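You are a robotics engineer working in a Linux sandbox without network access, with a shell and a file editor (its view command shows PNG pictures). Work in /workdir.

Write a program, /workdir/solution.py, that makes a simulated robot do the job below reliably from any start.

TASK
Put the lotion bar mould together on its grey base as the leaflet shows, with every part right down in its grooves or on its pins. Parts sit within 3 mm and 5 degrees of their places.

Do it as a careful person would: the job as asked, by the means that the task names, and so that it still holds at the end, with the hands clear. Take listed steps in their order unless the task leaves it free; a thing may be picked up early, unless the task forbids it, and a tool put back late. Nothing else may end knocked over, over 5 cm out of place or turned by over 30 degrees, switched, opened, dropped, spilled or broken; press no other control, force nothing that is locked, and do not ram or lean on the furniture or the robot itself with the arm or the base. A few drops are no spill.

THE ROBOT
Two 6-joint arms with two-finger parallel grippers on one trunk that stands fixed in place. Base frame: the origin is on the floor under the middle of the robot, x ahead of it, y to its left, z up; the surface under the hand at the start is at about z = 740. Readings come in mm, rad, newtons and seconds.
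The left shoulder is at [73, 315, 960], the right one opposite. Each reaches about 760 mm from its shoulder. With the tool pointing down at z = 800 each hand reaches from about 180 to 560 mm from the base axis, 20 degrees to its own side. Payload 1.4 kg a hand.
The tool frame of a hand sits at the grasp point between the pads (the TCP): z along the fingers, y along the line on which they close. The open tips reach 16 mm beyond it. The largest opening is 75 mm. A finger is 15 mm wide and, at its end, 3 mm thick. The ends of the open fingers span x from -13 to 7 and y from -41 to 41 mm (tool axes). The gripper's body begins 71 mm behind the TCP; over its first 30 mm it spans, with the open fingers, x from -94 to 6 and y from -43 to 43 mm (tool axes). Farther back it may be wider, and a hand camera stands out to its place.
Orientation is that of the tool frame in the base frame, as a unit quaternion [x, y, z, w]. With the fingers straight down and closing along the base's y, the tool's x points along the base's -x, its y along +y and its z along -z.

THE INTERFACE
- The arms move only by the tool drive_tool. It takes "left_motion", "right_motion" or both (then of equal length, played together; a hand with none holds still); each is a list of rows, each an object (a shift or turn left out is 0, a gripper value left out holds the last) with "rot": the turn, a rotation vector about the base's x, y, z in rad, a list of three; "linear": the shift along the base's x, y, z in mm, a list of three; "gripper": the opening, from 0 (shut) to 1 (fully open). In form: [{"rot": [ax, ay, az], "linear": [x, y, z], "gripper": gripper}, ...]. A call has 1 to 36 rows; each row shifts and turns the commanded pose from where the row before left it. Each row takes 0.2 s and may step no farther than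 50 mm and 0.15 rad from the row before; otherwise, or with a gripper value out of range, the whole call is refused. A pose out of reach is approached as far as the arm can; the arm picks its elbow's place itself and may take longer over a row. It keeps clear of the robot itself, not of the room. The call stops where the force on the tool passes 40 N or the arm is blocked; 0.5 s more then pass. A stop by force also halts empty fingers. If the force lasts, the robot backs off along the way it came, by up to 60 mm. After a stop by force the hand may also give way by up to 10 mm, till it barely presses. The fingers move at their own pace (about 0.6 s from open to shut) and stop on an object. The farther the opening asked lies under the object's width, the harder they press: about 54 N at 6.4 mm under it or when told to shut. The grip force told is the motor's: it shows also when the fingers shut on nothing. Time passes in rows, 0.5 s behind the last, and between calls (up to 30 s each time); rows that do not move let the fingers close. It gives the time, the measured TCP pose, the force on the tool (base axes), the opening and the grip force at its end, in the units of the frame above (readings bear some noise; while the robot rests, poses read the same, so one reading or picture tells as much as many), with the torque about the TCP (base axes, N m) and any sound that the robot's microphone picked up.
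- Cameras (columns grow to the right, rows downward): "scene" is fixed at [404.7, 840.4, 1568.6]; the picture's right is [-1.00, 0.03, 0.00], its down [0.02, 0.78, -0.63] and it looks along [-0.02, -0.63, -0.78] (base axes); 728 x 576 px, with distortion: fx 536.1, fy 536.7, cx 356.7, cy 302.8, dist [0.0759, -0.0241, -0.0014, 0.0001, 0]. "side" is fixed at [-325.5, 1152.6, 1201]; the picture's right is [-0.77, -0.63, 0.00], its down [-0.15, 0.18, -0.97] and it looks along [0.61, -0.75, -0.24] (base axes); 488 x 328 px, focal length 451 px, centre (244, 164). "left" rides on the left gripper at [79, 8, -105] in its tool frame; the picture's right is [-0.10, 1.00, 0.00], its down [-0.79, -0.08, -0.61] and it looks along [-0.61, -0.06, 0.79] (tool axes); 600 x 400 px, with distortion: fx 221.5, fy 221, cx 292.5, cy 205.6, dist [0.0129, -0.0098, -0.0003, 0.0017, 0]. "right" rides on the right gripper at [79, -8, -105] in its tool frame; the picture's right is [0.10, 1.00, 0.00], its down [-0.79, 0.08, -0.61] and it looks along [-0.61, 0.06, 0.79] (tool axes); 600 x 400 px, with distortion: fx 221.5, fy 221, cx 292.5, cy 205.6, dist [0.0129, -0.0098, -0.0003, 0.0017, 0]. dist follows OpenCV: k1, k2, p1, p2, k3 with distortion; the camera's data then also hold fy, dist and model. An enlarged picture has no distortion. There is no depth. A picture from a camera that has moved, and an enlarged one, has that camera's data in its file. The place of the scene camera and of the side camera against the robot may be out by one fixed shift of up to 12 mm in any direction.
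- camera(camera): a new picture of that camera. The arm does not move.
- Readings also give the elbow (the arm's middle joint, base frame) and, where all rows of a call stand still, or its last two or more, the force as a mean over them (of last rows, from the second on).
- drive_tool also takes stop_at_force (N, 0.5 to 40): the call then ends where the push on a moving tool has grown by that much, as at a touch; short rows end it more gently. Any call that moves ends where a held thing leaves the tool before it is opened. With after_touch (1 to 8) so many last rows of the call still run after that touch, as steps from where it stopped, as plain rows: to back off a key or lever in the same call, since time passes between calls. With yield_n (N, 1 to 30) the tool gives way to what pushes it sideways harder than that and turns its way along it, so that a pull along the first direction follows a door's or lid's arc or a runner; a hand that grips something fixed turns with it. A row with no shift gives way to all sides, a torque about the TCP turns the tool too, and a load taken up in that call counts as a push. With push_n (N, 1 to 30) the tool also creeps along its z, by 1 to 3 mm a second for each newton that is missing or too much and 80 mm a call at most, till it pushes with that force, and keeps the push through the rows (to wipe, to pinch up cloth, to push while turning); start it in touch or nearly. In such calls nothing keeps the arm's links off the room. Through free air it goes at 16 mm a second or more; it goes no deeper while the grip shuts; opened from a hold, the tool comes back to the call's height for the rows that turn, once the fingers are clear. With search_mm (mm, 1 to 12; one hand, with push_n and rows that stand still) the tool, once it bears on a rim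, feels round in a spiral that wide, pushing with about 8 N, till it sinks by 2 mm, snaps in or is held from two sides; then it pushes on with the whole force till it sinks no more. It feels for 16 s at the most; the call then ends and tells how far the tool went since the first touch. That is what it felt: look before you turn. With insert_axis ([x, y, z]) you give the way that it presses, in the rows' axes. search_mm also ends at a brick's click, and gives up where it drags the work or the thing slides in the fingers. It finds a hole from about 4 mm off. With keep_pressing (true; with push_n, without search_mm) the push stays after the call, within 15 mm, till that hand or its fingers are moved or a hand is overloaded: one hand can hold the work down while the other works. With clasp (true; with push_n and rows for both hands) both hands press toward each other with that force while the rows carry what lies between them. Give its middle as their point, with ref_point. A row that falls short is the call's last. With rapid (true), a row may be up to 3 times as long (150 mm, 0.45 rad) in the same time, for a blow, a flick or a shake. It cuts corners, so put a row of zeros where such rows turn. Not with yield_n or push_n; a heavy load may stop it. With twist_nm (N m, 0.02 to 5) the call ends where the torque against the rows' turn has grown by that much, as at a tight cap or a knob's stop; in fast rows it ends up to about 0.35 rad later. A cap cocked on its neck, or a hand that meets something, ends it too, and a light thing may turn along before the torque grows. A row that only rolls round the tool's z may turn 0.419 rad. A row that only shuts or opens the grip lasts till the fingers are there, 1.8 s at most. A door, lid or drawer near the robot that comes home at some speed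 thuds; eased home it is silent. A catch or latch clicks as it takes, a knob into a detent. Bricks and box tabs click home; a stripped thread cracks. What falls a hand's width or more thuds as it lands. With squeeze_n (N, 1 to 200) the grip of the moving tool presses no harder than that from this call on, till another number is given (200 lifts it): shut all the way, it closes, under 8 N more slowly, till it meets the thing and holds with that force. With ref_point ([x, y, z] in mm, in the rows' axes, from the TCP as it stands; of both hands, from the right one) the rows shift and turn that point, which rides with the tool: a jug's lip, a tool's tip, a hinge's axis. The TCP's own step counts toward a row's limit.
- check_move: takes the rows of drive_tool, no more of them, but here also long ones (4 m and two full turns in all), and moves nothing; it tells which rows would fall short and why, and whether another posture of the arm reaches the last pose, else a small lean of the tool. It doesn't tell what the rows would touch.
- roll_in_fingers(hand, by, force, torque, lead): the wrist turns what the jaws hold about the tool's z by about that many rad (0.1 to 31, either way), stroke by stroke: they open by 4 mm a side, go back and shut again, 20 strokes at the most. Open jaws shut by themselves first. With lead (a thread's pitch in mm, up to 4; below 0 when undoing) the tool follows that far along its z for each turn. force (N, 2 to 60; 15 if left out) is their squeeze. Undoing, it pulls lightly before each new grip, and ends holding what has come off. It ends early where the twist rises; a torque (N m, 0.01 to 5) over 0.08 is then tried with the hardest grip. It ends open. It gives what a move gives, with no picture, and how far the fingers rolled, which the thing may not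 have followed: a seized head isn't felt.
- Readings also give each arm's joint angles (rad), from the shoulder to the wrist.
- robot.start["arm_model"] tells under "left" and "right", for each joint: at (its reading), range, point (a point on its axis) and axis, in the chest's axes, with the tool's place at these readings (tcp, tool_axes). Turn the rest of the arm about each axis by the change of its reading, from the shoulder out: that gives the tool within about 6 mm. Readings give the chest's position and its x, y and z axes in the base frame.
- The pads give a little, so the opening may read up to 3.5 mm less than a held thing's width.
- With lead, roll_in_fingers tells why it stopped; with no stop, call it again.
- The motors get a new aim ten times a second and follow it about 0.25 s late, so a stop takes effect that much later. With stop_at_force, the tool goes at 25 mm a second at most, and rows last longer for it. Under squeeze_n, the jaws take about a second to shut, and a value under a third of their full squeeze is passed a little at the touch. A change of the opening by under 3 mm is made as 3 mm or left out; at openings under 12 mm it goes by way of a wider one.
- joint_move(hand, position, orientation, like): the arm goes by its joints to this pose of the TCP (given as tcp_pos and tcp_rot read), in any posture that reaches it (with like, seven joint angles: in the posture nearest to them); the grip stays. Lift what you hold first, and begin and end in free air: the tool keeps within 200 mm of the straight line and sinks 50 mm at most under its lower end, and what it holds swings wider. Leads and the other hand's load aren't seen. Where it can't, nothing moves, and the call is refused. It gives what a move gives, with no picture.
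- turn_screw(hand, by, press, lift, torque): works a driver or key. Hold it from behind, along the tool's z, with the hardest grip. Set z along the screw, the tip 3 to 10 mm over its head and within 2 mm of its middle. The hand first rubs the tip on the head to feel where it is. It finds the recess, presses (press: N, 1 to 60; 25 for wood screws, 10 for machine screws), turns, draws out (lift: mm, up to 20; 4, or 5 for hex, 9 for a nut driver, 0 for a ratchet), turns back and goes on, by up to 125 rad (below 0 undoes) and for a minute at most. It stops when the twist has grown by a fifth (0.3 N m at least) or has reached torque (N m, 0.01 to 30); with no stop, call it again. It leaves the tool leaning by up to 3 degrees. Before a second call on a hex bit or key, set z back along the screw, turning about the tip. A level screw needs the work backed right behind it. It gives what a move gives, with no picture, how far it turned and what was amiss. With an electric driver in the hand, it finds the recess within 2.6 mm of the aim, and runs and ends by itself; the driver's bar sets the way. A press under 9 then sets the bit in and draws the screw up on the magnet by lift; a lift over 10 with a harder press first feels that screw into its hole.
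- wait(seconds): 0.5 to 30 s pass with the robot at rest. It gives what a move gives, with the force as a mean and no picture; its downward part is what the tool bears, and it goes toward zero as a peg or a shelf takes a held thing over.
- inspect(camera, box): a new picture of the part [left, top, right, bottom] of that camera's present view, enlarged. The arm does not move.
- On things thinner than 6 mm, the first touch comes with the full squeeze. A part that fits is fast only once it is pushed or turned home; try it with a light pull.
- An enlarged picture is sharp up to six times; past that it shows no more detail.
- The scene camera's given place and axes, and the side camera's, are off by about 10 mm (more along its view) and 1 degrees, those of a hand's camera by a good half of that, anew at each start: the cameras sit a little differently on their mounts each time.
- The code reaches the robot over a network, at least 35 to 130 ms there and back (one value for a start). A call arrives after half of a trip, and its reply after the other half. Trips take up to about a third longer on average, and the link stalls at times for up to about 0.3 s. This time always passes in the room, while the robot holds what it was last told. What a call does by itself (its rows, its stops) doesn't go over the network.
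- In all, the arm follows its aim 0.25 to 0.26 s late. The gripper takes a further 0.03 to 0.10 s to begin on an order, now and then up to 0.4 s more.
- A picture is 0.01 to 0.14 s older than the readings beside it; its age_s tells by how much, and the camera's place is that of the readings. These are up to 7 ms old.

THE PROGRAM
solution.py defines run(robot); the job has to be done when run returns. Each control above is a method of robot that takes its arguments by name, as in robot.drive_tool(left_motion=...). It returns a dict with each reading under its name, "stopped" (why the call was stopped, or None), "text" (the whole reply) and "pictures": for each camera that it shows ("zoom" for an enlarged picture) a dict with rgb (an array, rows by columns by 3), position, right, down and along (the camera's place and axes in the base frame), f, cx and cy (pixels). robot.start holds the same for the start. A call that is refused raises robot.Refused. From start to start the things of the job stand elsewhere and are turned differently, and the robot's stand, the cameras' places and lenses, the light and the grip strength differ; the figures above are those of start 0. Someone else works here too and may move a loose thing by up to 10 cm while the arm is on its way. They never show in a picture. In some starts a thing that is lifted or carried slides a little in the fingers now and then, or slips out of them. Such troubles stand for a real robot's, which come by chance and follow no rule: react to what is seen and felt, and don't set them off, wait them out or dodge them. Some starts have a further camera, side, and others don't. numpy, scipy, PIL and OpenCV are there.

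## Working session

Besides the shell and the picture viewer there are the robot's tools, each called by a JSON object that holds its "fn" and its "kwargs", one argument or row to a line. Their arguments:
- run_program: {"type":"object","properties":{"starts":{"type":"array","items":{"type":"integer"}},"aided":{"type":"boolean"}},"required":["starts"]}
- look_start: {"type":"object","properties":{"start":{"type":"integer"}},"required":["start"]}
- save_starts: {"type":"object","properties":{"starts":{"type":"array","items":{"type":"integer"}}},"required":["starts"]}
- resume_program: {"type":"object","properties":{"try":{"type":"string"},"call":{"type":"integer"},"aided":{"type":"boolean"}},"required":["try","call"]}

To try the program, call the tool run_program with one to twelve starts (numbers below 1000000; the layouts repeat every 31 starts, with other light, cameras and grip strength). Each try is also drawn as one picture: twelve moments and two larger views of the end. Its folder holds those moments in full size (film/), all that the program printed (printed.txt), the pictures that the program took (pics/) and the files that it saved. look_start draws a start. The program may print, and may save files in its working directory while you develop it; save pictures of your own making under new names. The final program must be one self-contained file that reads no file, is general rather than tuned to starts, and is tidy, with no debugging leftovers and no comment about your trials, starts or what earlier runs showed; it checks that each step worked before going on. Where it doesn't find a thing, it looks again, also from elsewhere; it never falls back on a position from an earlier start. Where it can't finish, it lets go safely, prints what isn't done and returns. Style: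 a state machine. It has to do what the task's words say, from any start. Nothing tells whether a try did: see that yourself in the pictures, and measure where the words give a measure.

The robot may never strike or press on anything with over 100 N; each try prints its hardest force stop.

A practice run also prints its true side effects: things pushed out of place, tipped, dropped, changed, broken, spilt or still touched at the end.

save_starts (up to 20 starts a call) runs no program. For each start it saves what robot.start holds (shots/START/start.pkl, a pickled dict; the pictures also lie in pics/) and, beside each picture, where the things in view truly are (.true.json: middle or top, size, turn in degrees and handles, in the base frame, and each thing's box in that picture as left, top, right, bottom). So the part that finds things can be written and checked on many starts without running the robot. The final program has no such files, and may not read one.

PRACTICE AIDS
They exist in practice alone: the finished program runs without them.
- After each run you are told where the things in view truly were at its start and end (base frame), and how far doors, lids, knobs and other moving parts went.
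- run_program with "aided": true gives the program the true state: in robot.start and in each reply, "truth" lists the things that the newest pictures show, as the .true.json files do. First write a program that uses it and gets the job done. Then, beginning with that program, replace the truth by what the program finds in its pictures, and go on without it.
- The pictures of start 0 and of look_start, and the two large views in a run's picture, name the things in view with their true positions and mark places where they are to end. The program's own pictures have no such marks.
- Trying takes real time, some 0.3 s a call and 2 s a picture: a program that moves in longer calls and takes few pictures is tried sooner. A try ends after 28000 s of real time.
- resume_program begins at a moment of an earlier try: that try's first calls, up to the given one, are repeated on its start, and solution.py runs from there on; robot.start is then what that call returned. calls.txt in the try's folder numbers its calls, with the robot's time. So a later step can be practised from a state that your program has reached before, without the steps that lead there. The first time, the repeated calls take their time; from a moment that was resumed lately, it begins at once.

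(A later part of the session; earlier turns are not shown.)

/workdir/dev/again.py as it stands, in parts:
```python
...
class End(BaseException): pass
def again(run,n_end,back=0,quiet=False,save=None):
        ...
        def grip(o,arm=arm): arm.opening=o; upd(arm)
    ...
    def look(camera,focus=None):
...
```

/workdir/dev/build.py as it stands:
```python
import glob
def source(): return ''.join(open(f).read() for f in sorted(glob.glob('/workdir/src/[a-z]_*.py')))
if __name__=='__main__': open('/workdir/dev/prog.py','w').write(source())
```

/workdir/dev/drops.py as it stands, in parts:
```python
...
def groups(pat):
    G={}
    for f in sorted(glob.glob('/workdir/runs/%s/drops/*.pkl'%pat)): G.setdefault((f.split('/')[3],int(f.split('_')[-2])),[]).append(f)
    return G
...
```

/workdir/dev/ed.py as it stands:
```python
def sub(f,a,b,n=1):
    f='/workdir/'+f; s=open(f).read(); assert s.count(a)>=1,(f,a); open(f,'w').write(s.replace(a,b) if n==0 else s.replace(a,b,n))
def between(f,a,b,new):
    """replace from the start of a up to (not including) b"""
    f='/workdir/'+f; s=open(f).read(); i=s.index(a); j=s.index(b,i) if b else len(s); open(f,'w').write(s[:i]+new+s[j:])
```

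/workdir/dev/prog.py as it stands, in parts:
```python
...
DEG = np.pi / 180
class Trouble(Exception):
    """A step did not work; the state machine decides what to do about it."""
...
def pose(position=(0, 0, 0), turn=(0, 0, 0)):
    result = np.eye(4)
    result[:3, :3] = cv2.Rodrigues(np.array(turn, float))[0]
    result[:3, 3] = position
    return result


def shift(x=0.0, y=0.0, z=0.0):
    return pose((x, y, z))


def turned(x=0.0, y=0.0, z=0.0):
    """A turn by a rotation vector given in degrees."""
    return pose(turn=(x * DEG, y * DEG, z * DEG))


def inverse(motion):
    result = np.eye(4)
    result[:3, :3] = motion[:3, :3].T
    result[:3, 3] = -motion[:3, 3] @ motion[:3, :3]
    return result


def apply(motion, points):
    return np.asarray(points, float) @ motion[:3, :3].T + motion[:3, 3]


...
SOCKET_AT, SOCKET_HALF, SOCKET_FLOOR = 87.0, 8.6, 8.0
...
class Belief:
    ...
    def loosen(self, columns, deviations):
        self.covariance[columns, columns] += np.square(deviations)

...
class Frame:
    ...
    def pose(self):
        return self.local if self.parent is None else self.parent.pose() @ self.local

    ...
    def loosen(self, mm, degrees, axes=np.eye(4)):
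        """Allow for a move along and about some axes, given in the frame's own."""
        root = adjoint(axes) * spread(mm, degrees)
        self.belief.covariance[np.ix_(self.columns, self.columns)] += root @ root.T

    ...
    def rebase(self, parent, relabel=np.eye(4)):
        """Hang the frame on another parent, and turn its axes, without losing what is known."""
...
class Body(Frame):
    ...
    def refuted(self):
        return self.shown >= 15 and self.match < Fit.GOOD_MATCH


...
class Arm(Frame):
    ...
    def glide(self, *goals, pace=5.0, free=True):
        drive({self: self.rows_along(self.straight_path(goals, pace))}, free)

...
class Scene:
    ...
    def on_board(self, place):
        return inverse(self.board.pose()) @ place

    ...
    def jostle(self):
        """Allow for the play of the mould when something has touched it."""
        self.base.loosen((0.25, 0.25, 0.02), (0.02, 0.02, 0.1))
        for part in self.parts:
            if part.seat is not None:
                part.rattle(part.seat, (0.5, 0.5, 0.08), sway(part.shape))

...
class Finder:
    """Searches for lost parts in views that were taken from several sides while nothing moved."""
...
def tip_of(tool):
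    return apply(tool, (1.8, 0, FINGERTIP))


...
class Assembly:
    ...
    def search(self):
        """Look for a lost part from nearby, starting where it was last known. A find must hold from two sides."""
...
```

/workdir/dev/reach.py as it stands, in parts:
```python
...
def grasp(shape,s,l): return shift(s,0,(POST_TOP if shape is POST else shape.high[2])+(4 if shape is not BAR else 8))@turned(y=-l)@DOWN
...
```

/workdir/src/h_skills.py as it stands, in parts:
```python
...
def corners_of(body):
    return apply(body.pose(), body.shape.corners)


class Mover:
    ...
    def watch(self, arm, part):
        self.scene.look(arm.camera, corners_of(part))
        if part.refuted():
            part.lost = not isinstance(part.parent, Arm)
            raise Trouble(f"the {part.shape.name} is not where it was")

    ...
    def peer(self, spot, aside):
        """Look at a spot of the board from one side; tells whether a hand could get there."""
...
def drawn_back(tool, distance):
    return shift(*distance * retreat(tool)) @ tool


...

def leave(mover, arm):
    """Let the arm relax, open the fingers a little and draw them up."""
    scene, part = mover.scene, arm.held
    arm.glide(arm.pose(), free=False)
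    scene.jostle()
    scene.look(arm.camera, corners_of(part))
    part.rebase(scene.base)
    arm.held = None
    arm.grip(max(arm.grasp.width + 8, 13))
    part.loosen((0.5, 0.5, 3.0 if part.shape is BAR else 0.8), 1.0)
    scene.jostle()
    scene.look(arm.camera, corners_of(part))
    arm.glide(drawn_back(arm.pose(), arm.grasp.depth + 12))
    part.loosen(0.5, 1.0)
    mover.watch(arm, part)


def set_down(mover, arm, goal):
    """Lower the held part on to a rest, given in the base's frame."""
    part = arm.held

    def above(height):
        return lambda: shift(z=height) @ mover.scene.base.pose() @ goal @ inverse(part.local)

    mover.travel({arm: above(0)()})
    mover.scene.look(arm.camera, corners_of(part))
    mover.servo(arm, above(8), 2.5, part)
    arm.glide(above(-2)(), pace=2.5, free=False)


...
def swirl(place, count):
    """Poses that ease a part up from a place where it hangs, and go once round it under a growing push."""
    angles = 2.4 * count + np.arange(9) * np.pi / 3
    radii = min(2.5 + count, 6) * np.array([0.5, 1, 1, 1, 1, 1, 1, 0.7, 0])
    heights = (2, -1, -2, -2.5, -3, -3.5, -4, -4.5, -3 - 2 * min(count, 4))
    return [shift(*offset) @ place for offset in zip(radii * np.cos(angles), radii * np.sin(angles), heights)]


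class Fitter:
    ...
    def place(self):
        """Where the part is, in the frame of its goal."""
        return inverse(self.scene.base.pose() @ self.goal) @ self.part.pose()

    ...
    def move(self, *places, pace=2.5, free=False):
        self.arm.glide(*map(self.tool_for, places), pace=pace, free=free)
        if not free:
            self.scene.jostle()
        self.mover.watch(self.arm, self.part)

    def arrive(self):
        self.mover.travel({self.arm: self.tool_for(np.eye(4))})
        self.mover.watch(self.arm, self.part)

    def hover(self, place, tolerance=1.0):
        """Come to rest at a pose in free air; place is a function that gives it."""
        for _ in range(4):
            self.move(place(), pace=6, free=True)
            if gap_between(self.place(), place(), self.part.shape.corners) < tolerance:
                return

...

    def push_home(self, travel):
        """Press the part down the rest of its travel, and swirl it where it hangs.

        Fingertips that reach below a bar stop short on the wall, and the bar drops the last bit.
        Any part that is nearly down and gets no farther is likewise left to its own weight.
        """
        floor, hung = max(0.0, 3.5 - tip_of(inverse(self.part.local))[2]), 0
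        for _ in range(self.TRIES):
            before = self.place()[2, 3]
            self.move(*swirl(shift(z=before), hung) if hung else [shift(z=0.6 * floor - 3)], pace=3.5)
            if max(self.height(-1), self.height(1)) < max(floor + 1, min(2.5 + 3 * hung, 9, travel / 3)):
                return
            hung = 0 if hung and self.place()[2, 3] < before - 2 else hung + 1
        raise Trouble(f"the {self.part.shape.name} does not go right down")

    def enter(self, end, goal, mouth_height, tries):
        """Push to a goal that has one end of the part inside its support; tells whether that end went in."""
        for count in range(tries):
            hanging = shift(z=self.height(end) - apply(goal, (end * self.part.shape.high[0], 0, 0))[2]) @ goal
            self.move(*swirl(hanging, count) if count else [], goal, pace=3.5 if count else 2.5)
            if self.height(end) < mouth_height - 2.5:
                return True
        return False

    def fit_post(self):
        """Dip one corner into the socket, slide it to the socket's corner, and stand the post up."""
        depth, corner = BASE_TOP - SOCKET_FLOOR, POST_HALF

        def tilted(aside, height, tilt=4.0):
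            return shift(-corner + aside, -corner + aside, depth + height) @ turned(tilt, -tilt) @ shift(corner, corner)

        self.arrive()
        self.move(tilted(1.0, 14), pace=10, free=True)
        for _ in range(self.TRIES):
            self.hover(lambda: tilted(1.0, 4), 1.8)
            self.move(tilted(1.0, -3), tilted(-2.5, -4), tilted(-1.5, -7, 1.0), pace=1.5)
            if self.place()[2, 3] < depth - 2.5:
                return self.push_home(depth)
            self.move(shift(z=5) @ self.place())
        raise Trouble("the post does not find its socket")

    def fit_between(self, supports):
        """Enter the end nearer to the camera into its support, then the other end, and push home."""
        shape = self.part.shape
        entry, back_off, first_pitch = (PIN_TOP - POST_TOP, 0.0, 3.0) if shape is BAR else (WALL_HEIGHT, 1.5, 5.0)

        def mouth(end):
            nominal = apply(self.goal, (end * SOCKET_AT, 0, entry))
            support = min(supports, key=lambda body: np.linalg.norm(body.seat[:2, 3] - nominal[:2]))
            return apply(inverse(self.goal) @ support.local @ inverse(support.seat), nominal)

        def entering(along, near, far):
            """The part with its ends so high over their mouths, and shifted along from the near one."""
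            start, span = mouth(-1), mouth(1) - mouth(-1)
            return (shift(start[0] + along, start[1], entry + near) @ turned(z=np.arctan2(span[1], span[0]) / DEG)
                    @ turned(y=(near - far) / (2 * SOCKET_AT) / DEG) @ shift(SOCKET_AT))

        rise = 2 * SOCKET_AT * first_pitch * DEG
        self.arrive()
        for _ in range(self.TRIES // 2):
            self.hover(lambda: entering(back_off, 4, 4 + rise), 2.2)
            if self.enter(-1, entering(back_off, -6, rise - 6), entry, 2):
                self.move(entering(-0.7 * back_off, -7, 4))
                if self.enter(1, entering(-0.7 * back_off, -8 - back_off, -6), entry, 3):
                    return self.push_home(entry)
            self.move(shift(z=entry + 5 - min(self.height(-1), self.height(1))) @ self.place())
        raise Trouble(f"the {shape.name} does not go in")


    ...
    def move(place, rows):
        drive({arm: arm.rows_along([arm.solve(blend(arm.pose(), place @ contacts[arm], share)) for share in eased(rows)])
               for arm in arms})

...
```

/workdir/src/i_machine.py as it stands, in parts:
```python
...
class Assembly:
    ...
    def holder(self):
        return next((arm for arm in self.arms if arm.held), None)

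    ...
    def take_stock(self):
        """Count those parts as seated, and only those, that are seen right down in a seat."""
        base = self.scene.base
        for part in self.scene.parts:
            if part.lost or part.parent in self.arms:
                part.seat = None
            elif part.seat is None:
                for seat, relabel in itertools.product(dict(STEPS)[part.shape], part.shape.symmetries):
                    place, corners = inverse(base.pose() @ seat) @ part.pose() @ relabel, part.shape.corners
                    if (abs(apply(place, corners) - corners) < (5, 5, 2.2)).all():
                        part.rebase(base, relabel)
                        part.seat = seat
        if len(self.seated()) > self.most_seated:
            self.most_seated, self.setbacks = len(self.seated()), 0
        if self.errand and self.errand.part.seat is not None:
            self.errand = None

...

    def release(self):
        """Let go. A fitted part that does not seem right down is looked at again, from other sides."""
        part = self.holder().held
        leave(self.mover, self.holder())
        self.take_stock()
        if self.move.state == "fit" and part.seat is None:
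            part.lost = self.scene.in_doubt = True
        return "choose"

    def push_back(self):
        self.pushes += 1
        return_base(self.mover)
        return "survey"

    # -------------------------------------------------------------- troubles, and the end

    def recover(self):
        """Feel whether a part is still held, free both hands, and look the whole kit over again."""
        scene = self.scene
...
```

View /workdir/pics/m0.png

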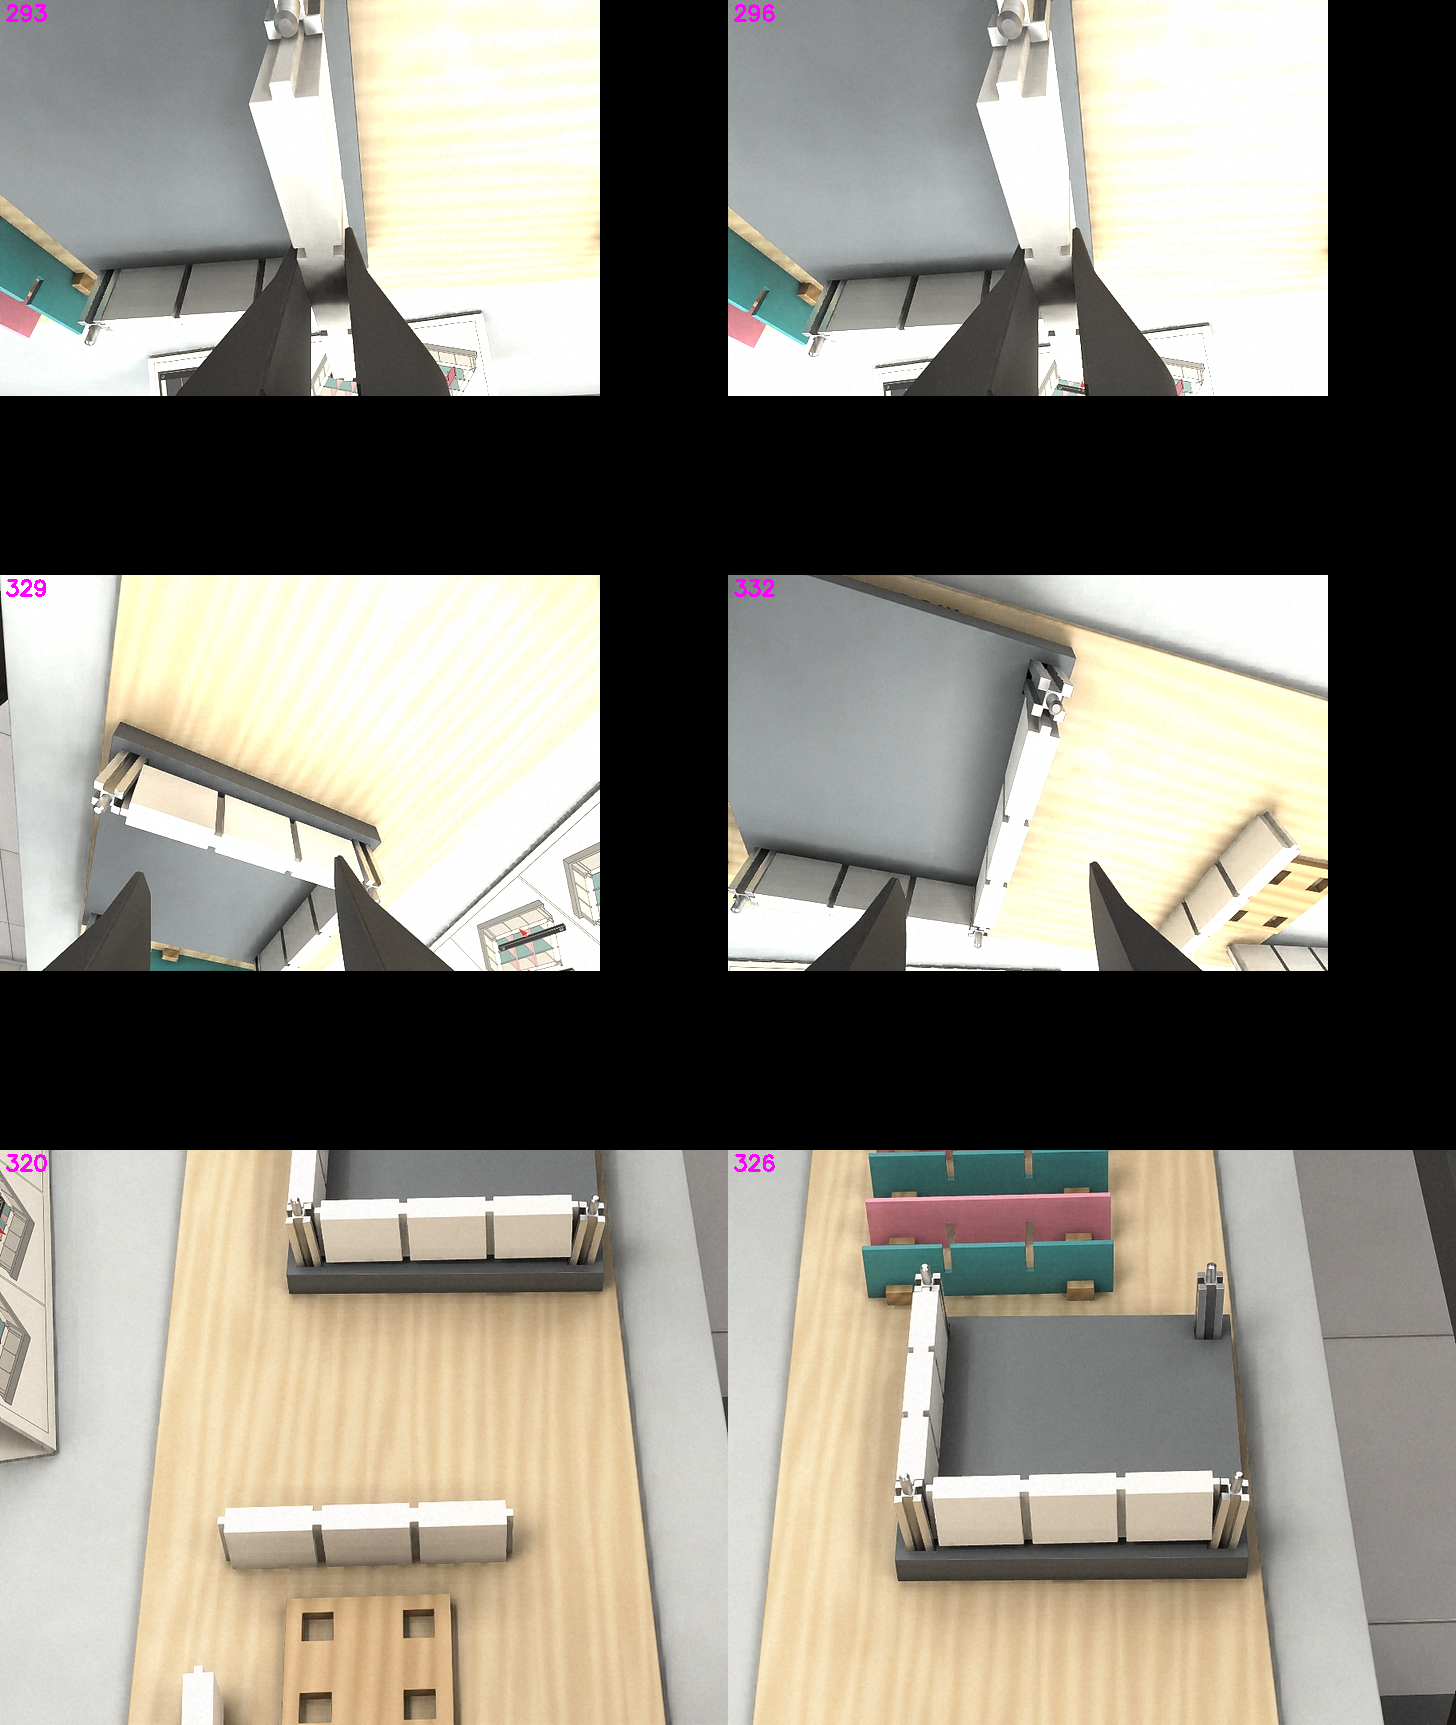

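```bash
cd /workdir/dev; cat > stage.py <<'EOF'
import re,glob,sys,numpy as np
np.set_printoptions(precision=1,suppress=True,linewidth=200)
D={}
for run in sorted(glob.glob('/workdir/runs/'+sys.argv[1])):
    name=None; seq=[]
    for l in open(run+'/log.txt'):
        m=re.search(r'STATE pick .*? (left|right) (.*?) at',l)
        if m: name=m.group(2)
        if 'STATE fit' in l: seq=[]; n0=l.split()[0]
        m=re.search(r'move to \((.*?)\) got \((.*?)\)',l)
        if m: seq.append(np.array([[float(v) for v in g.replace('|','').split()] for g in m.groups()]))
        if 'STATE release' in l and seq and name!='corner post':
            k=[i for i,s in enumerate(seq) if -4.2<s[0,4]<-3.0] if name!='lock bar' else []
            if k:
                i=k[0]; st=[seq[i-1],seq[i],seq[i+1],seq[-1]]
                D.setdefault(name,[]).append([s[1,0]-s[0,0] for s in st]+[s[1,0] for s in st]+[s[1,1]+87*np.radians(s[1,5])-s[0,1]-87*np.radians(s[0,5]) for s in st])
                if seq[-1][1,2]>2.5 or len(seq)-i>3: print(run[-8:],n0,name,' '.join('x%.1f>%.1f y%.1f z%.0f'%(s[0,0],s[1,0],s[1,1]+87*np.radians(s[1,5]),s[1,2]) for s in seq[i-1:i+5]))
            seq=[]
for k,v in D.items(): v=np.array(v); print(k,len(v),'\n mean',v.mean(0),'\n sd  ',v.std(0))
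EOF
python3 stage.py '02[45]_*'
```

```text
4_start0 [501] teal divider x0.8>1.6 y-1.7 z45 x-2.1>0.8 y-1.2 z42 x-2.8>0.9 y-0.6 z39 x-3.0>-0.8 y0.5 z42 x-1.7>-1.3 y-0.9 z38 x0.0>0.9 y-1.3 z2
4_start1 [607] pink divider x1.0>1.8 y0.5 z44 x-1.8>0.9 y0.2 z42 x-1.6>0.3 y-1.0 z38 x-1.6>-0.9 y-1.1 z39 x-1.5>-1.6 y-0.3 z37 x0.0>0.5 y0.8 z4
4_start1 [672] pink divider x0.8>-0.2 y0.4 z44 x-1.5>-1.1 y1.2 z41 x-1.4>-0.9 y1.3 z34 x0.0>-0.4 y1.1 z4 x-0.0>-0.2 y0.1 z4 x0.0>0.4 y-0.4 z3
4_start1 [875] pink divider x0.9>1.4 y0.4 z46 x-1.6>-1.5 y-0.2 z43 x-1.5>-0.1 y-0.0 z37 x0.0>0.4 y-0.4 z5 x-0.0>-0.1 y0.1 z4 x0.0>0.4 y-0.2 z4
4_start1 [930] pink divider x1.1>0.8 y0.5 z46 x-1.2>-0.9 y0.4 z41 x-1.1>-0.2 y1.0 z35 x0.0>-0.6 y0.1 z4 x-0.0>0.2 y-0.3 z4 x0.0>0.4 y-0.3 z4
4_start1 [997] pink divider x1.0>2.0 y-1.1 z46 x-1.5>1.6 y-1.2 z44 x-1.9>0.4 y-0.4 z38 x-2.0>1.0 y0.1 z41 x-2.5>0.9 y-0.4 z39 x-2.8>0.2 y-0.3 z41
4_start1 [1085] pink divider x0.6>-0.8 y0.1 z44 x-1.7>-1.3 y-0.2 z40 x-1.5>-1.5 y0.3 z35 x0.0>-0.6 y0.7 z4 x-0.0>0.1 y0.2 z4 x0.0>0.2 y0.2 z4
4_start1 [1137] pink divider x1.0>0.3 y-0.3 z46 x-1.3>-0.9 y0.7 z42 x-1.2>-0.5 y1.0 z36 x0.0>0.4 y0.6 z4 x-0.0>-0.4 y0.8 z4 x0.0>0.1 y0.2 z4
4_start1 [1201] pink divider x0.9>0.2 y1.3 z44 x-1.4>-0.9 y0.6 z41 x-1.2>-0.6 y1.1 z36 x0.0>0.2 y0.9 z4 x-0.0>-0.0 y0.2 z4 x0.0>0.4 y-0.2 z4
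4_start1 [1336] pink divider x0.8>-0.0 y0.9 z45 x-1.6>-1.3 y1.0 z40 x-1.6>-1.5 y0.4 z36 x0.0>-0.3 y1.1 z4 x-0.0>0.1 y0.8 z4 x0.0>0.5 y0.3 z4
_start13 [685] pink divider x0.9>2.5 y0.1 z44 x-1.4>1.6 y-0.1 z40 x-2.3>3.0 y-0.3 z40 x-1.5>-0.7 y-1.4 z41 x-1.2>-0.7 y-0.3 z35 x0.0>-1.2 y-0.6 z1
_start20 [357] wall x1.5>-0.2 y1.8 z44 x-0.9>-0.9 y-0.2 z40 x-1.1>-1.2 y1.5 z36 x0.0>0.0 y0.4 z1 x-0.0>0.6 y0.4 z1
_start20 [403] teal divider x1.1>0.9 y0.4 z43 x-1.4>-1.2 y0.8 z41 x-1.7>-0.8 y-0.4 z35 x0.0>0.5 y-0.2 z2 x-0.0>0.7 y0.4 z1
_start20 [491] pink divider x1.6>0.9 y-0.7 z45 x-0.9>-0.6 y0.5 z40 x-0.8>-0.5 y0.5 z35 x0.0>0.1 y-0.4 z2 x-0.0>0.2 y-0.4 z2
_start24 [477] pink divider x0.6>0.9 y-1.3 z44 x-1.8>-1.0 y-1.2 z41 x-1.6>-1.1 y-0.5 z35 x0.0>-0.6 y-1.1 z21 x-0.0>-1.1 y-0.0 z14 x0.0>-1.4 y0.2 z2
_start24 [688] pink divider x1.6>1.1 y-0.5 z44 x-0.7>-0.3 y0.2 z41 x-0.5>-0.2 y-0.4 z35 x0.0>0.2 y0.4 z3 x-0.0>0.3 y-0.0 z4 x0.0>0.3 y-0.4 z4
4_start3 [418] wall x1.6>0.1 y0.1 z42 x-0.8>-1.1 y-1.4 z39 x-0.7>-1.4 y-3.0 z34 x0.0>0.8 y-0.7 z7 x-0.0>0.1 y-0.9 z7 x0.0>-0.3 y-0.8 z7
4_start3 [1072] pink divider x1.2>-0.3 y0.9 z44 x-1.2>-2.6 y1.5 z42 x-1.0>2.7 y1.1 z45 x-1.2>2.2 y-0.1 z42 x-1.1>2.6 y1.4 z46 x-1.2>3.1 y0.5 z45
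4_start3 [1221] pink divider x1.8>1.5 y-0.9 z44 x-0.6>-0.3 y-0.0 z42 x-0.6>-0.4 y-0.4 z36 x0.0>1.0 y0.4 z22 x-0.0>0.2 y-0.7 z16 x0.0>0.6 y0.0 z1
4_start6 [555] pink divider x1.0>1.1 y0.1 z45 x-1.4>-1.0 y0.2 z40 x-1.3>-0.9 y-0.2 z36 x0.0>0.0 y-0.6 z2 x-0.0>0.3 y0.3 z2
4_start7 [517] pink divider x1.0>0.8 y0.4 z43 x-1.3>-1.2 y-0.9 z40 x-1.5>-1.5 y-0.8 z34 x0.0>1.1 y-1.0 z22 x-0.0>-0.5 y-0.4 z13 x0.0>0.4 y-0.6 z1
4_start7 [563] pink divider x0.6>0.3 y0.8 z43 x-1.7>-1.3 y-0.5 z39 x-1.5>-0.9 y-1.1 z35 x0.0>-0.4 y0.1 z3 x-0.0>0.3 y0.2 z3 x0.0>0.3 y-0.7 z3
4_start8 [576] pink divider x1.9>2.9 y0.4 z44 x-0.9>0.6 y0.4 z40 x-0.8>0.7 y-0.7 z35 x0.0>2.5 y0.3 z22 x-0.0>1.9 y0.5 z22 x0.0>0.2 y0.5 z18
5_start0 [284] wall x0.7>-0.3 y-0.5 z43 x-1.5>-3.7 y1.2 z38 x-1.4>-3.5 y1.2 z32 x0.0>-2.1 y0.7 z8 x0.0>-2.2 y0.8 z7 x0.0>-2.2 y0.9 z6
5_start0 [345] wall x0.7>-0.4 y0.7 z43 x-1.5>-2.9 y-0.7 z38 x-1.3>-2.6 y1.4 z33 x0.0>-2.1 y0.8 z9 x0.0>-2.2 y0.5 z7 x0.0>-2.2 y0.6 z7
5_start0 [409] wall x0.9>0.5 y-0.0 z44 x-1.4>-2.3 y0.4 z39 x-1.2>-1.8 y1.3 z33 x0.0>-2.1 y0.8 z9 x0.0>-2.1 y0.7 z7 x0.0>-2.1 y0.7 z7
5_start0 [470] wall x1.1>-0.1 y-1.3 z41 x-1.2>-1.4 y-0.6 z39 x-1.2>-0.9 y-2.3 z32 x0.0>-1.2 y-1.1 z8 x0.0>-1.6 y-1.0 z8 x0.0>-1.7 y-0.8 z7
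5_start1 [533] pink divider x1.2>2.3 y0.9 z43 x-1.9>0.3 y0.7 z40 x-1.7>0.9 y1.3 z36 x-1.7>-0.7 y-0.4 z33 x0.0>-0.1 y0.2 z1
_start10 [548] pink divider x1.2>2.4 y-0.0 z45 x-1.4>1.1 y1.1 z44 x-1.2>0.4 y-0.2 z35 x0.0>1.1 y0.7 z4 x0.0>1.0 y0.9 z3
_start10 [612] pink divider x-0.9>-1.5 y-0.8 z44 x-2.2>-1.2 y0.2 z40 x-1.9>-1.2 y1.2 z33 x0.0>-0.6 y-0.1 z21 x0.0>-0.2 y1.0 z13 x0.0>0.6 y0.2 z1
_start11 [511] pink divider x0.9>-0.8 y1.0 z45 x-1.8>-1.1 y-0.5 z42 x-1.7>-1.0 y-0.2 z34 x0.0>-1.0 y1.1 z21 x0.0>-0.3 y-0.1 z14 x0.0>0.6 y0.5 z1
_start12 [419] teal divider x0.9>1.2 y0.9 z46 x-1.6>-0.8 y1.7 z43 x-1.6>-0.4 y0.5 z37 x0.0>1.5 y1.4 z5 x0.0>1.9 y0.7 z5 x0.0>2.9 y0.1 z5
_start12 [630] pink divider x0.8>1.8 y2.1 z46 x-1.5>1.3 y1.0 z43 x-1.9>2.0 y0.7 z39 x-1.9>-1.2 y0.1 z35 x0.0>0.3 y0.3 z1
_start24 [460] teal divider x1.0>1.2 y-0.7 z43 x-1.3>-0.8 y-0.4 z40 x-1.6>-0.7 y-1.1 z38 x-1.6>-0.3 y1.2 z34 x0.0>0.2 y-0.0 z1
_start24 [510] pink divider x1.2>0.7 y-1.8 z44 x-1.2>-1.0 y-0.5 z40 x-1.7>-0.8 y-1.1 z35 x0.0>1.5 y-1.2 z19 x0.0>-0.5 y-0.0 z11 x0.0>0.4 y-0.5 z0
5_start3 [478] wall x1.4>0.8 y-1.5 z43 x-0.8>-2.2 y-2.2 z38 x-0.7>-1.2 y-3.0 z33 x0.0>0.1 y-0.9 z8 x0.0>-0.6 y-0.9 z8 x0.0>-0.7 y-0.6 z8
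5_start4 [748] teal divider x0.9>1.4 y0.0 z45 x-1.4>-2.4 y2.2 z50 x-1.4>-2.2 y3.2 z44 x-1.4>-1.3 y0.0 z34 x0.0>-0.8 y0.6 z1
5_start5 [576] pink divider x1.5>2.0 y-0.2 z43 x-0.9>-0.3 y0.0 z40 x-0.7>-0.3 y-0.2 z34 x0.0>0.7 y0.5 z22 x0.0>0.4 y-0.1 z18 x0.0>0.8 y0.4 z1
5_start9 [372] wall x1.1>0.6 y0.1 z45 x-1.3>-3.5 y-0.2 z39 x-1.2>-2.3 y1.7 z34 x0.0>-2.0 y1.1 z9 x0.0>-2.1 y0.8 z8 x0.0>-2.1 y0.6 z8
5_start9 [606] pink divider x1.4>0.2 y-0.8 z43 x-1.0>-0.5 y-0.5 z39 x-1.3>-0.4 y0.1 z34 x0.0>0.7 y-0.7 z2 x0.0>0.8 y0.1 z1
wall 92 
 mean [-0.6 -0.6 -0.1 -0.1  0.5 -1.8 -1.4 -0.1  0.  -0.1 -0.1  0.1] 
 sd   [0.7 0.8 0.8 0.7 0.7 0.8 0.9 0.7 0.7 0.9 1.  0.5]
teal divider 48 
 mean [-0.1  0.7  0.9  0.1  0.9 -0.8 -0.8  0.1 -0.1 -0.1  0.1 -0. ] 
 sd   [0.7 0.7 0.6 0.7 0.8 0.7 0.5 0.7 0.7 0.8 0.7 0.5]
pink divider 53 
 mean [-0.1  0.7  0.9  0.2  0.9 -0.7 -0.5  0.2  0.2  0.2  0.   0. ] 
 sd   [0.8 0.9 1.  1.1 1.  0.9 1.  1.  0.7 0.7 0.6 0.4]
```

```bash
cd /workdir; cat > /tmp/e2.py <<'EOF'
import sys; sys.path.insert(0,'/workdir/dev')
from ed import *
f='src/h_skills.py'
between(f,'def leave(mover, arm):','def set_down','''def leave(mover, arm, drop):
    """Let the arm relax, open the fingers a little and draw them up. The part may sink by up to drop mm."""
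    scene, part = mover.scene, arm.held
    arm.glide(arm.pose(), free=False)
    scene.jostle()
    scene.look(arm.camera, corners_of(part))
    part.rebase(scene.base)
    arm.held = None
    arm.grip(max(arm.grasp.width + 8, 13))
    part.local = shift(z=-drop / 2) @ part.local
    part.loosen((0.5, 0.5, 0.2 + drop / 2), (1, 0.1 + drop / 4, 1))
    scene.jostle()
    scene.look(arm.camera, corners_of(part))
    arm.glide(drawn_back(arm.pose(), arm.grasp.depth + 12))
    part.loosen((0.5, 0.5, 0.2), (1, 0.2, 1))
    mover.watch(arm, part)


''')
between(f,'    def push_home(self','    def enter(self','''    def push_home(self):
        """Press the part down and swirl it where it hangs; tells whether it got down.

        Fingertips that reach below a bar stop short on the wall, and the bar drops the last bit.
        A part that is nearly down, and not wedged off its middle, is likewise left to its own weight.
        """
        floor, hung = max(0.0, 3.5 - tip_of(inverse(self.part.local))[2]), 0
        for _ in range(self.TRIES):
            before = self.place()[2, 3]
            self.move(*swirl(shift(z=before), hung) if hung else [shift(z=0.6 * floor - 3)], pace=3.5)
            along, _, height = self.place()[:3, 3]
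            if max(self.height(-1), self.height(1)) < max(floor + 1, 2.5 + min(hung, 2) * (abs(along) < 1.8)):
                return True
            hung = 0 if hung and height < before - 2 else hung + 1
            if hung > (2 if height < 12 else 4):
                break
        return False

''')
sub(f,'''            if self.place()[2, 3] < depth - 2.5:
                return self.push_home(depth)
            self.move(shift(z=5) @ self.place())
''','''            if self.place()[2, 3] < depth - 2.5 and self.push_home():
                return
            self.move(shift(z=depth + 5 - self.place()[2, 3]) @ self.place())
''')
between(f,'        def entering(along','        raise Trouble(f"the {shape.name} does not go in")','''        def entering(end, along, near, far):
            """The part with its ends so high over their mouths, and shifted along from the mouth of one end."""
            start, span = mouth(-1), mouth(1) - mouth(-1)
            x = mouth(end)[0] - (end + 1) * SOCKET_AT + along
            return (shift(x, start[1], entry + near) @ turned(z=np.arctan2(span[1], span[0]) / DEG)
                    @ turned(y=(near - far) / (2 * SOCKET_AT) / DEG) @ shift(SOCKET_AT))

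        def line_up():
            """Bring the far end over its mouth. An end that comes down beside its groove wedges the supports apart."""
            for _ in range(3):
                goal = entering(1, -0.5 * back_off, -7, 5)
                self.move(goal)
                along, aside, _ = apply(self.place(), (SOCKET_AT, 0, 0)) - apply(goal, (SOCKET_AT, 0, 0))
                if abs(along) < 1.5 and abs(aside) < 1.1:
                    return

        rise = 2 * SOCKET_AT * first_pitch * DEG
        self.arrive()
        for _ in range(self.TRIES // 2):
            self.hover(lambda: entering(-1, back_off, 4, 4 + rise), 2.2)
            if self.enter(-1, entering(-1, back_off, -6, rise - 6), entry, 2):
                line_up()
                if self.enter(1, entering(1, -0.5 * back_off, -8 - back_off, -6), entry, 3) and self.push_home():
                    return
            self.move(shift(z=entry + 5 - min(self.height(-1), self.height(1))) @ self.place())
''')
f='src/i_machine.py'
between(f,'    def release(self):','    def push_back','''    def release(self):
        arm = self.holder()
        part, fitted = arm.held, self.move.state == "fit"
        height = (inverse(self.scene.base.pose() @ self.move.goal) @ part.pose())[2, 3]
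        leave(self.mover, arm, np.clip(height, 0, 5) if fitted else 1.5)
        self.take_stock()
        return "examine" if fitted and part.seat is None else "choose"

    def examine(self):
        """A part that was fitted but does not seem right down is looked at from two other sides."""
        part = self.errand.part
        for aside in (-40, 40):
            part.loosen((0.5, 0.5, 1.5), (0.5, 0.8, 0.5))
            self.mover.peer(self.scene.on_board(part.pose())[:2, 3], aside)
        part.lost = part.refuted()
        return "choose"

''')
sub(f,'< (5, 5, 2.2)).all()','< (5, 5, 2.8)).all()')
EOF
python3 /tmp/e2.py; python3 dev/build.py; cd dev; cat > /tmp/t.py <<'EOF'
sys.path.insert(0,'/workdir/dev')
from again import *
orig=Finder._trial
def tr(F,part,place):
    g=orig(F,part,place); print('   trial',harness.vec(place),'->',harness.vec(g.place),'%.1f %.2f'%(g.score,g.match)); return g
Finder._trial=tr
again('025_start4',602,back=1,quiet=True)
EOF
python3 -c "import sys; exec(open('/tmp/t.py').read())" | cut -c1-170
```

```text
Traceback (most recent call last):
  File "<string>", line 1, in <module>
    import sys; exec(open('/tmp/t.py').read())
                ~~~~^^^^^^^^^^^^^^^^^^^^^^^^^^
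  File "<string>", line 7, in <module>
  File "/workdir/dev/again.py", line 46, in again
    while A.state and pos[0]<len(looks): A.step()
                                         ~~~~~~^^
  File "/workdir/dev/prog.py", line 2020, in step
    self.state = getattr(self, self.state)()
                 ~~~~~~~~~~~~~~~~~~~~~~~~~^^
  File "/workdir/dev/prog.py", line 2136, in search
    self.finder.keep_view()
    ^^^^^^^^^^^^^^^^^^^^^
AttributeError: 'NoneType' object has no attribute 'keep_view'
```

```bash
cd /workdir/dev; ls runs 2>/dev/null; ls ../runs/025_start4/ck | grep -E '^05[89]'; sed -i 's/back=1/back=2/' /tmp/t.py; python3 -c "import sys; exec(open('/tmp/t.py').read())" | cut -c1-170
```

```text
0587_choose.pkl
0587_survey.pkl
0596_choose.pkl
0596_search.pkl
   trial (-136.2 -0.2 23.1 | 0.5 -0.4 90.2) -> (-136.3 0.1 20.3 | -0.1 0.3 90.2) 8.7 0.79
   trial (-83.2 -0.4 20.0 | -0.1 0.1 89.9) -> (-83.3 -1.1 20.0 | 0.1 0.3 90.2) 0.0 0.00
   trial (-137.2 -0.4 20.0 | -0.1 0.1 89.9) -> (-136.3 0.0 20.3 | -0.1 0.3 90.2) 8.7 0.79
   trial (-145.8 24.1 28.7 | 24.2 0.6 86.9) -> (-146.1 23.9 27.7 | 24.5 0.4 86.8) 1.7 0.31
   trial (-147.1 16.8 24.2 | 23.7 0.8 87.0) -> (-147.8 16.5 21.6 | 24.0 0.8 86.9) 3.4 0.40
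   trial (-148.0 6.0 21.4 | 13.0 13.0 89.5) -> (-147.7 0.4 21.9 | 12.5 12.7 89.6) 12.4 0.85
   trial (-148.2 4.5 20.9 | 14.4 11.4 89.4) -> (-147.7 0.3 21.9 | 12.5 12.7 89.6) 12.0 0.83
   trial (-136.3 12.6 61.5 | -117.9 -118.3 16.1) -> (-136.2 12.7 62.0 | -118.2 -118.6 16.3) 3.4 0.45
   trial (-147.6 27.7 22.6 | 13.1 11.6 89.4) -> (-147.6 27.7 22.6 | 13.1 11.6 89.4) -1.6 0.17
   trial (-148.1 17.9 21.7 | 13.4 12.8 89.9) -> (-148.1 17.9 21.6 | 13.4 12.8 89.9) -1.4 0.18
   trial (-146.3 22.9 26.4 | 20.0 4.6 87.9) -> (-146.3 22.9 26.4 | 20.0 4.6 87.9) -1.7 0.17
   trial (-136.1 0.5 62.2 | -118.5 -119.0 16.8) -> (-136.2 0.6 62.3 | -118.7 -119.1 16.6) 8.1 0.77
   trial (-136.1 0.5 62.3 | -118.5 -119.0 16.9) -> (-136.2 0.6 62.3 | -118.7 -119.1 16.6) 7.7 0.76
   trial (-136.2 0.2 62.3 | 127.0 127.5 -0.4) -> (-136.2 0.5 62.1 | -127.0 -127.5 0.2) 4.7 0.76
was [602] look l  be0.27/227 bd0.64/504 ct0.76/92 ct0.73/88 wl0.96/144 wl0.79/115 wl0.98/299 wl0.81/127 tr0.43/97 pr0.88/63 pr0.93/35 lr0.77/39 lr0.78/67
now [602] look l  be0.27/229 bd0.63/441 ct0.74/86 ct0.69/88 wl0.96/92 wl0.98/291 wl0.98/101 tr0.29/55 pr0.85/58 pr0.93/19 lr0.76/29 lr0.74/53 0.5s
   trial (-136.1 -0.1 23.1 | 0.6 -0.4 90.2) -> (-136.3 0.1 20.2 | -0.0 0.1 90.2) 9.6 0.75
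   trial (-83.2 -0.4 20.0 | -0.0 0.1 89.9) -> (-83.3 -1.1 20.0 | 0.1 0.3 90.1) 0.0 0.00
   trial (-137.2 -0.3 20.0 | -0.0 0.1 89.9) -> (-136.3 0.1 20.2 | -0.0 0.1 90.2) 9.8 0.76
   trial (-147.5 0.5 21.7 | 12.7 12.0 89.7) -> (-147.7 0.3 21.6 | 12.6 12.5 89.5) 11.5 0.77
   trial (-148.0 6.1 21.5 | 13.1 13.0 89.6) -> (-147.8 0.5 21.6 | 12.7 12.4 89.5) 11.4 0.76
   trial (-136.1 -0.3 19.8 | 0.1 -0.1 90.3) -> (-136.3 0.1 20.2 | -0.0 0.1 90.2) 9.9 0.76
   trial (-148.0 53.9 21.4 | 12.5 12.6 89.7) -> (-147.9 53.7 21.4 | 12.4 12.6 89.5) 6.1 0.53
   trial (-147.9 3.0 19.5 | 15.4 8.7 89.0) -> (-148.0 0.3 21.6 | 13.0 12.9 89.5) 8.0 0.70
   trial (-145.5 17.6 29.6 | 21.4 3.1 87.5) -> (-145.5 17.6 29.6 | 21.4 3.1 87.5) -4.4 0.16
   trial (-147.9 -33.8 21.3 | 12.6 12.6 89.4) -> (-147.9 -33.8 21.3 | 12.6 12.6 89.4) -5.4 0.15
   trial (-147.6 -53.8 22.1 | 12.1 13.5 89.7) -> (-147.7 -53.4 21.3 | 12.7 12.6 89.5) 3.6 0.52
   trial (-136.2 0.2 62.0 | -118.5 -118.9 16.6) -> (-136.2 0.7 61.8 | -114.4 -114.7 23.2) -3.3 0.36
   trial (-136.2 0.4 61.9 | -118.5 -118.8 16.5) -> (-136.2 0.5 61.8 | -114.3 -114.7 23.2) -1.5 0.44
   trial (-136.2 0.1 62.2 | 127.0 127.5 -0.1) -> (-136.2 0.4 62.1 | -127.0 -127.5 0.2) 1.0 0.48
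```

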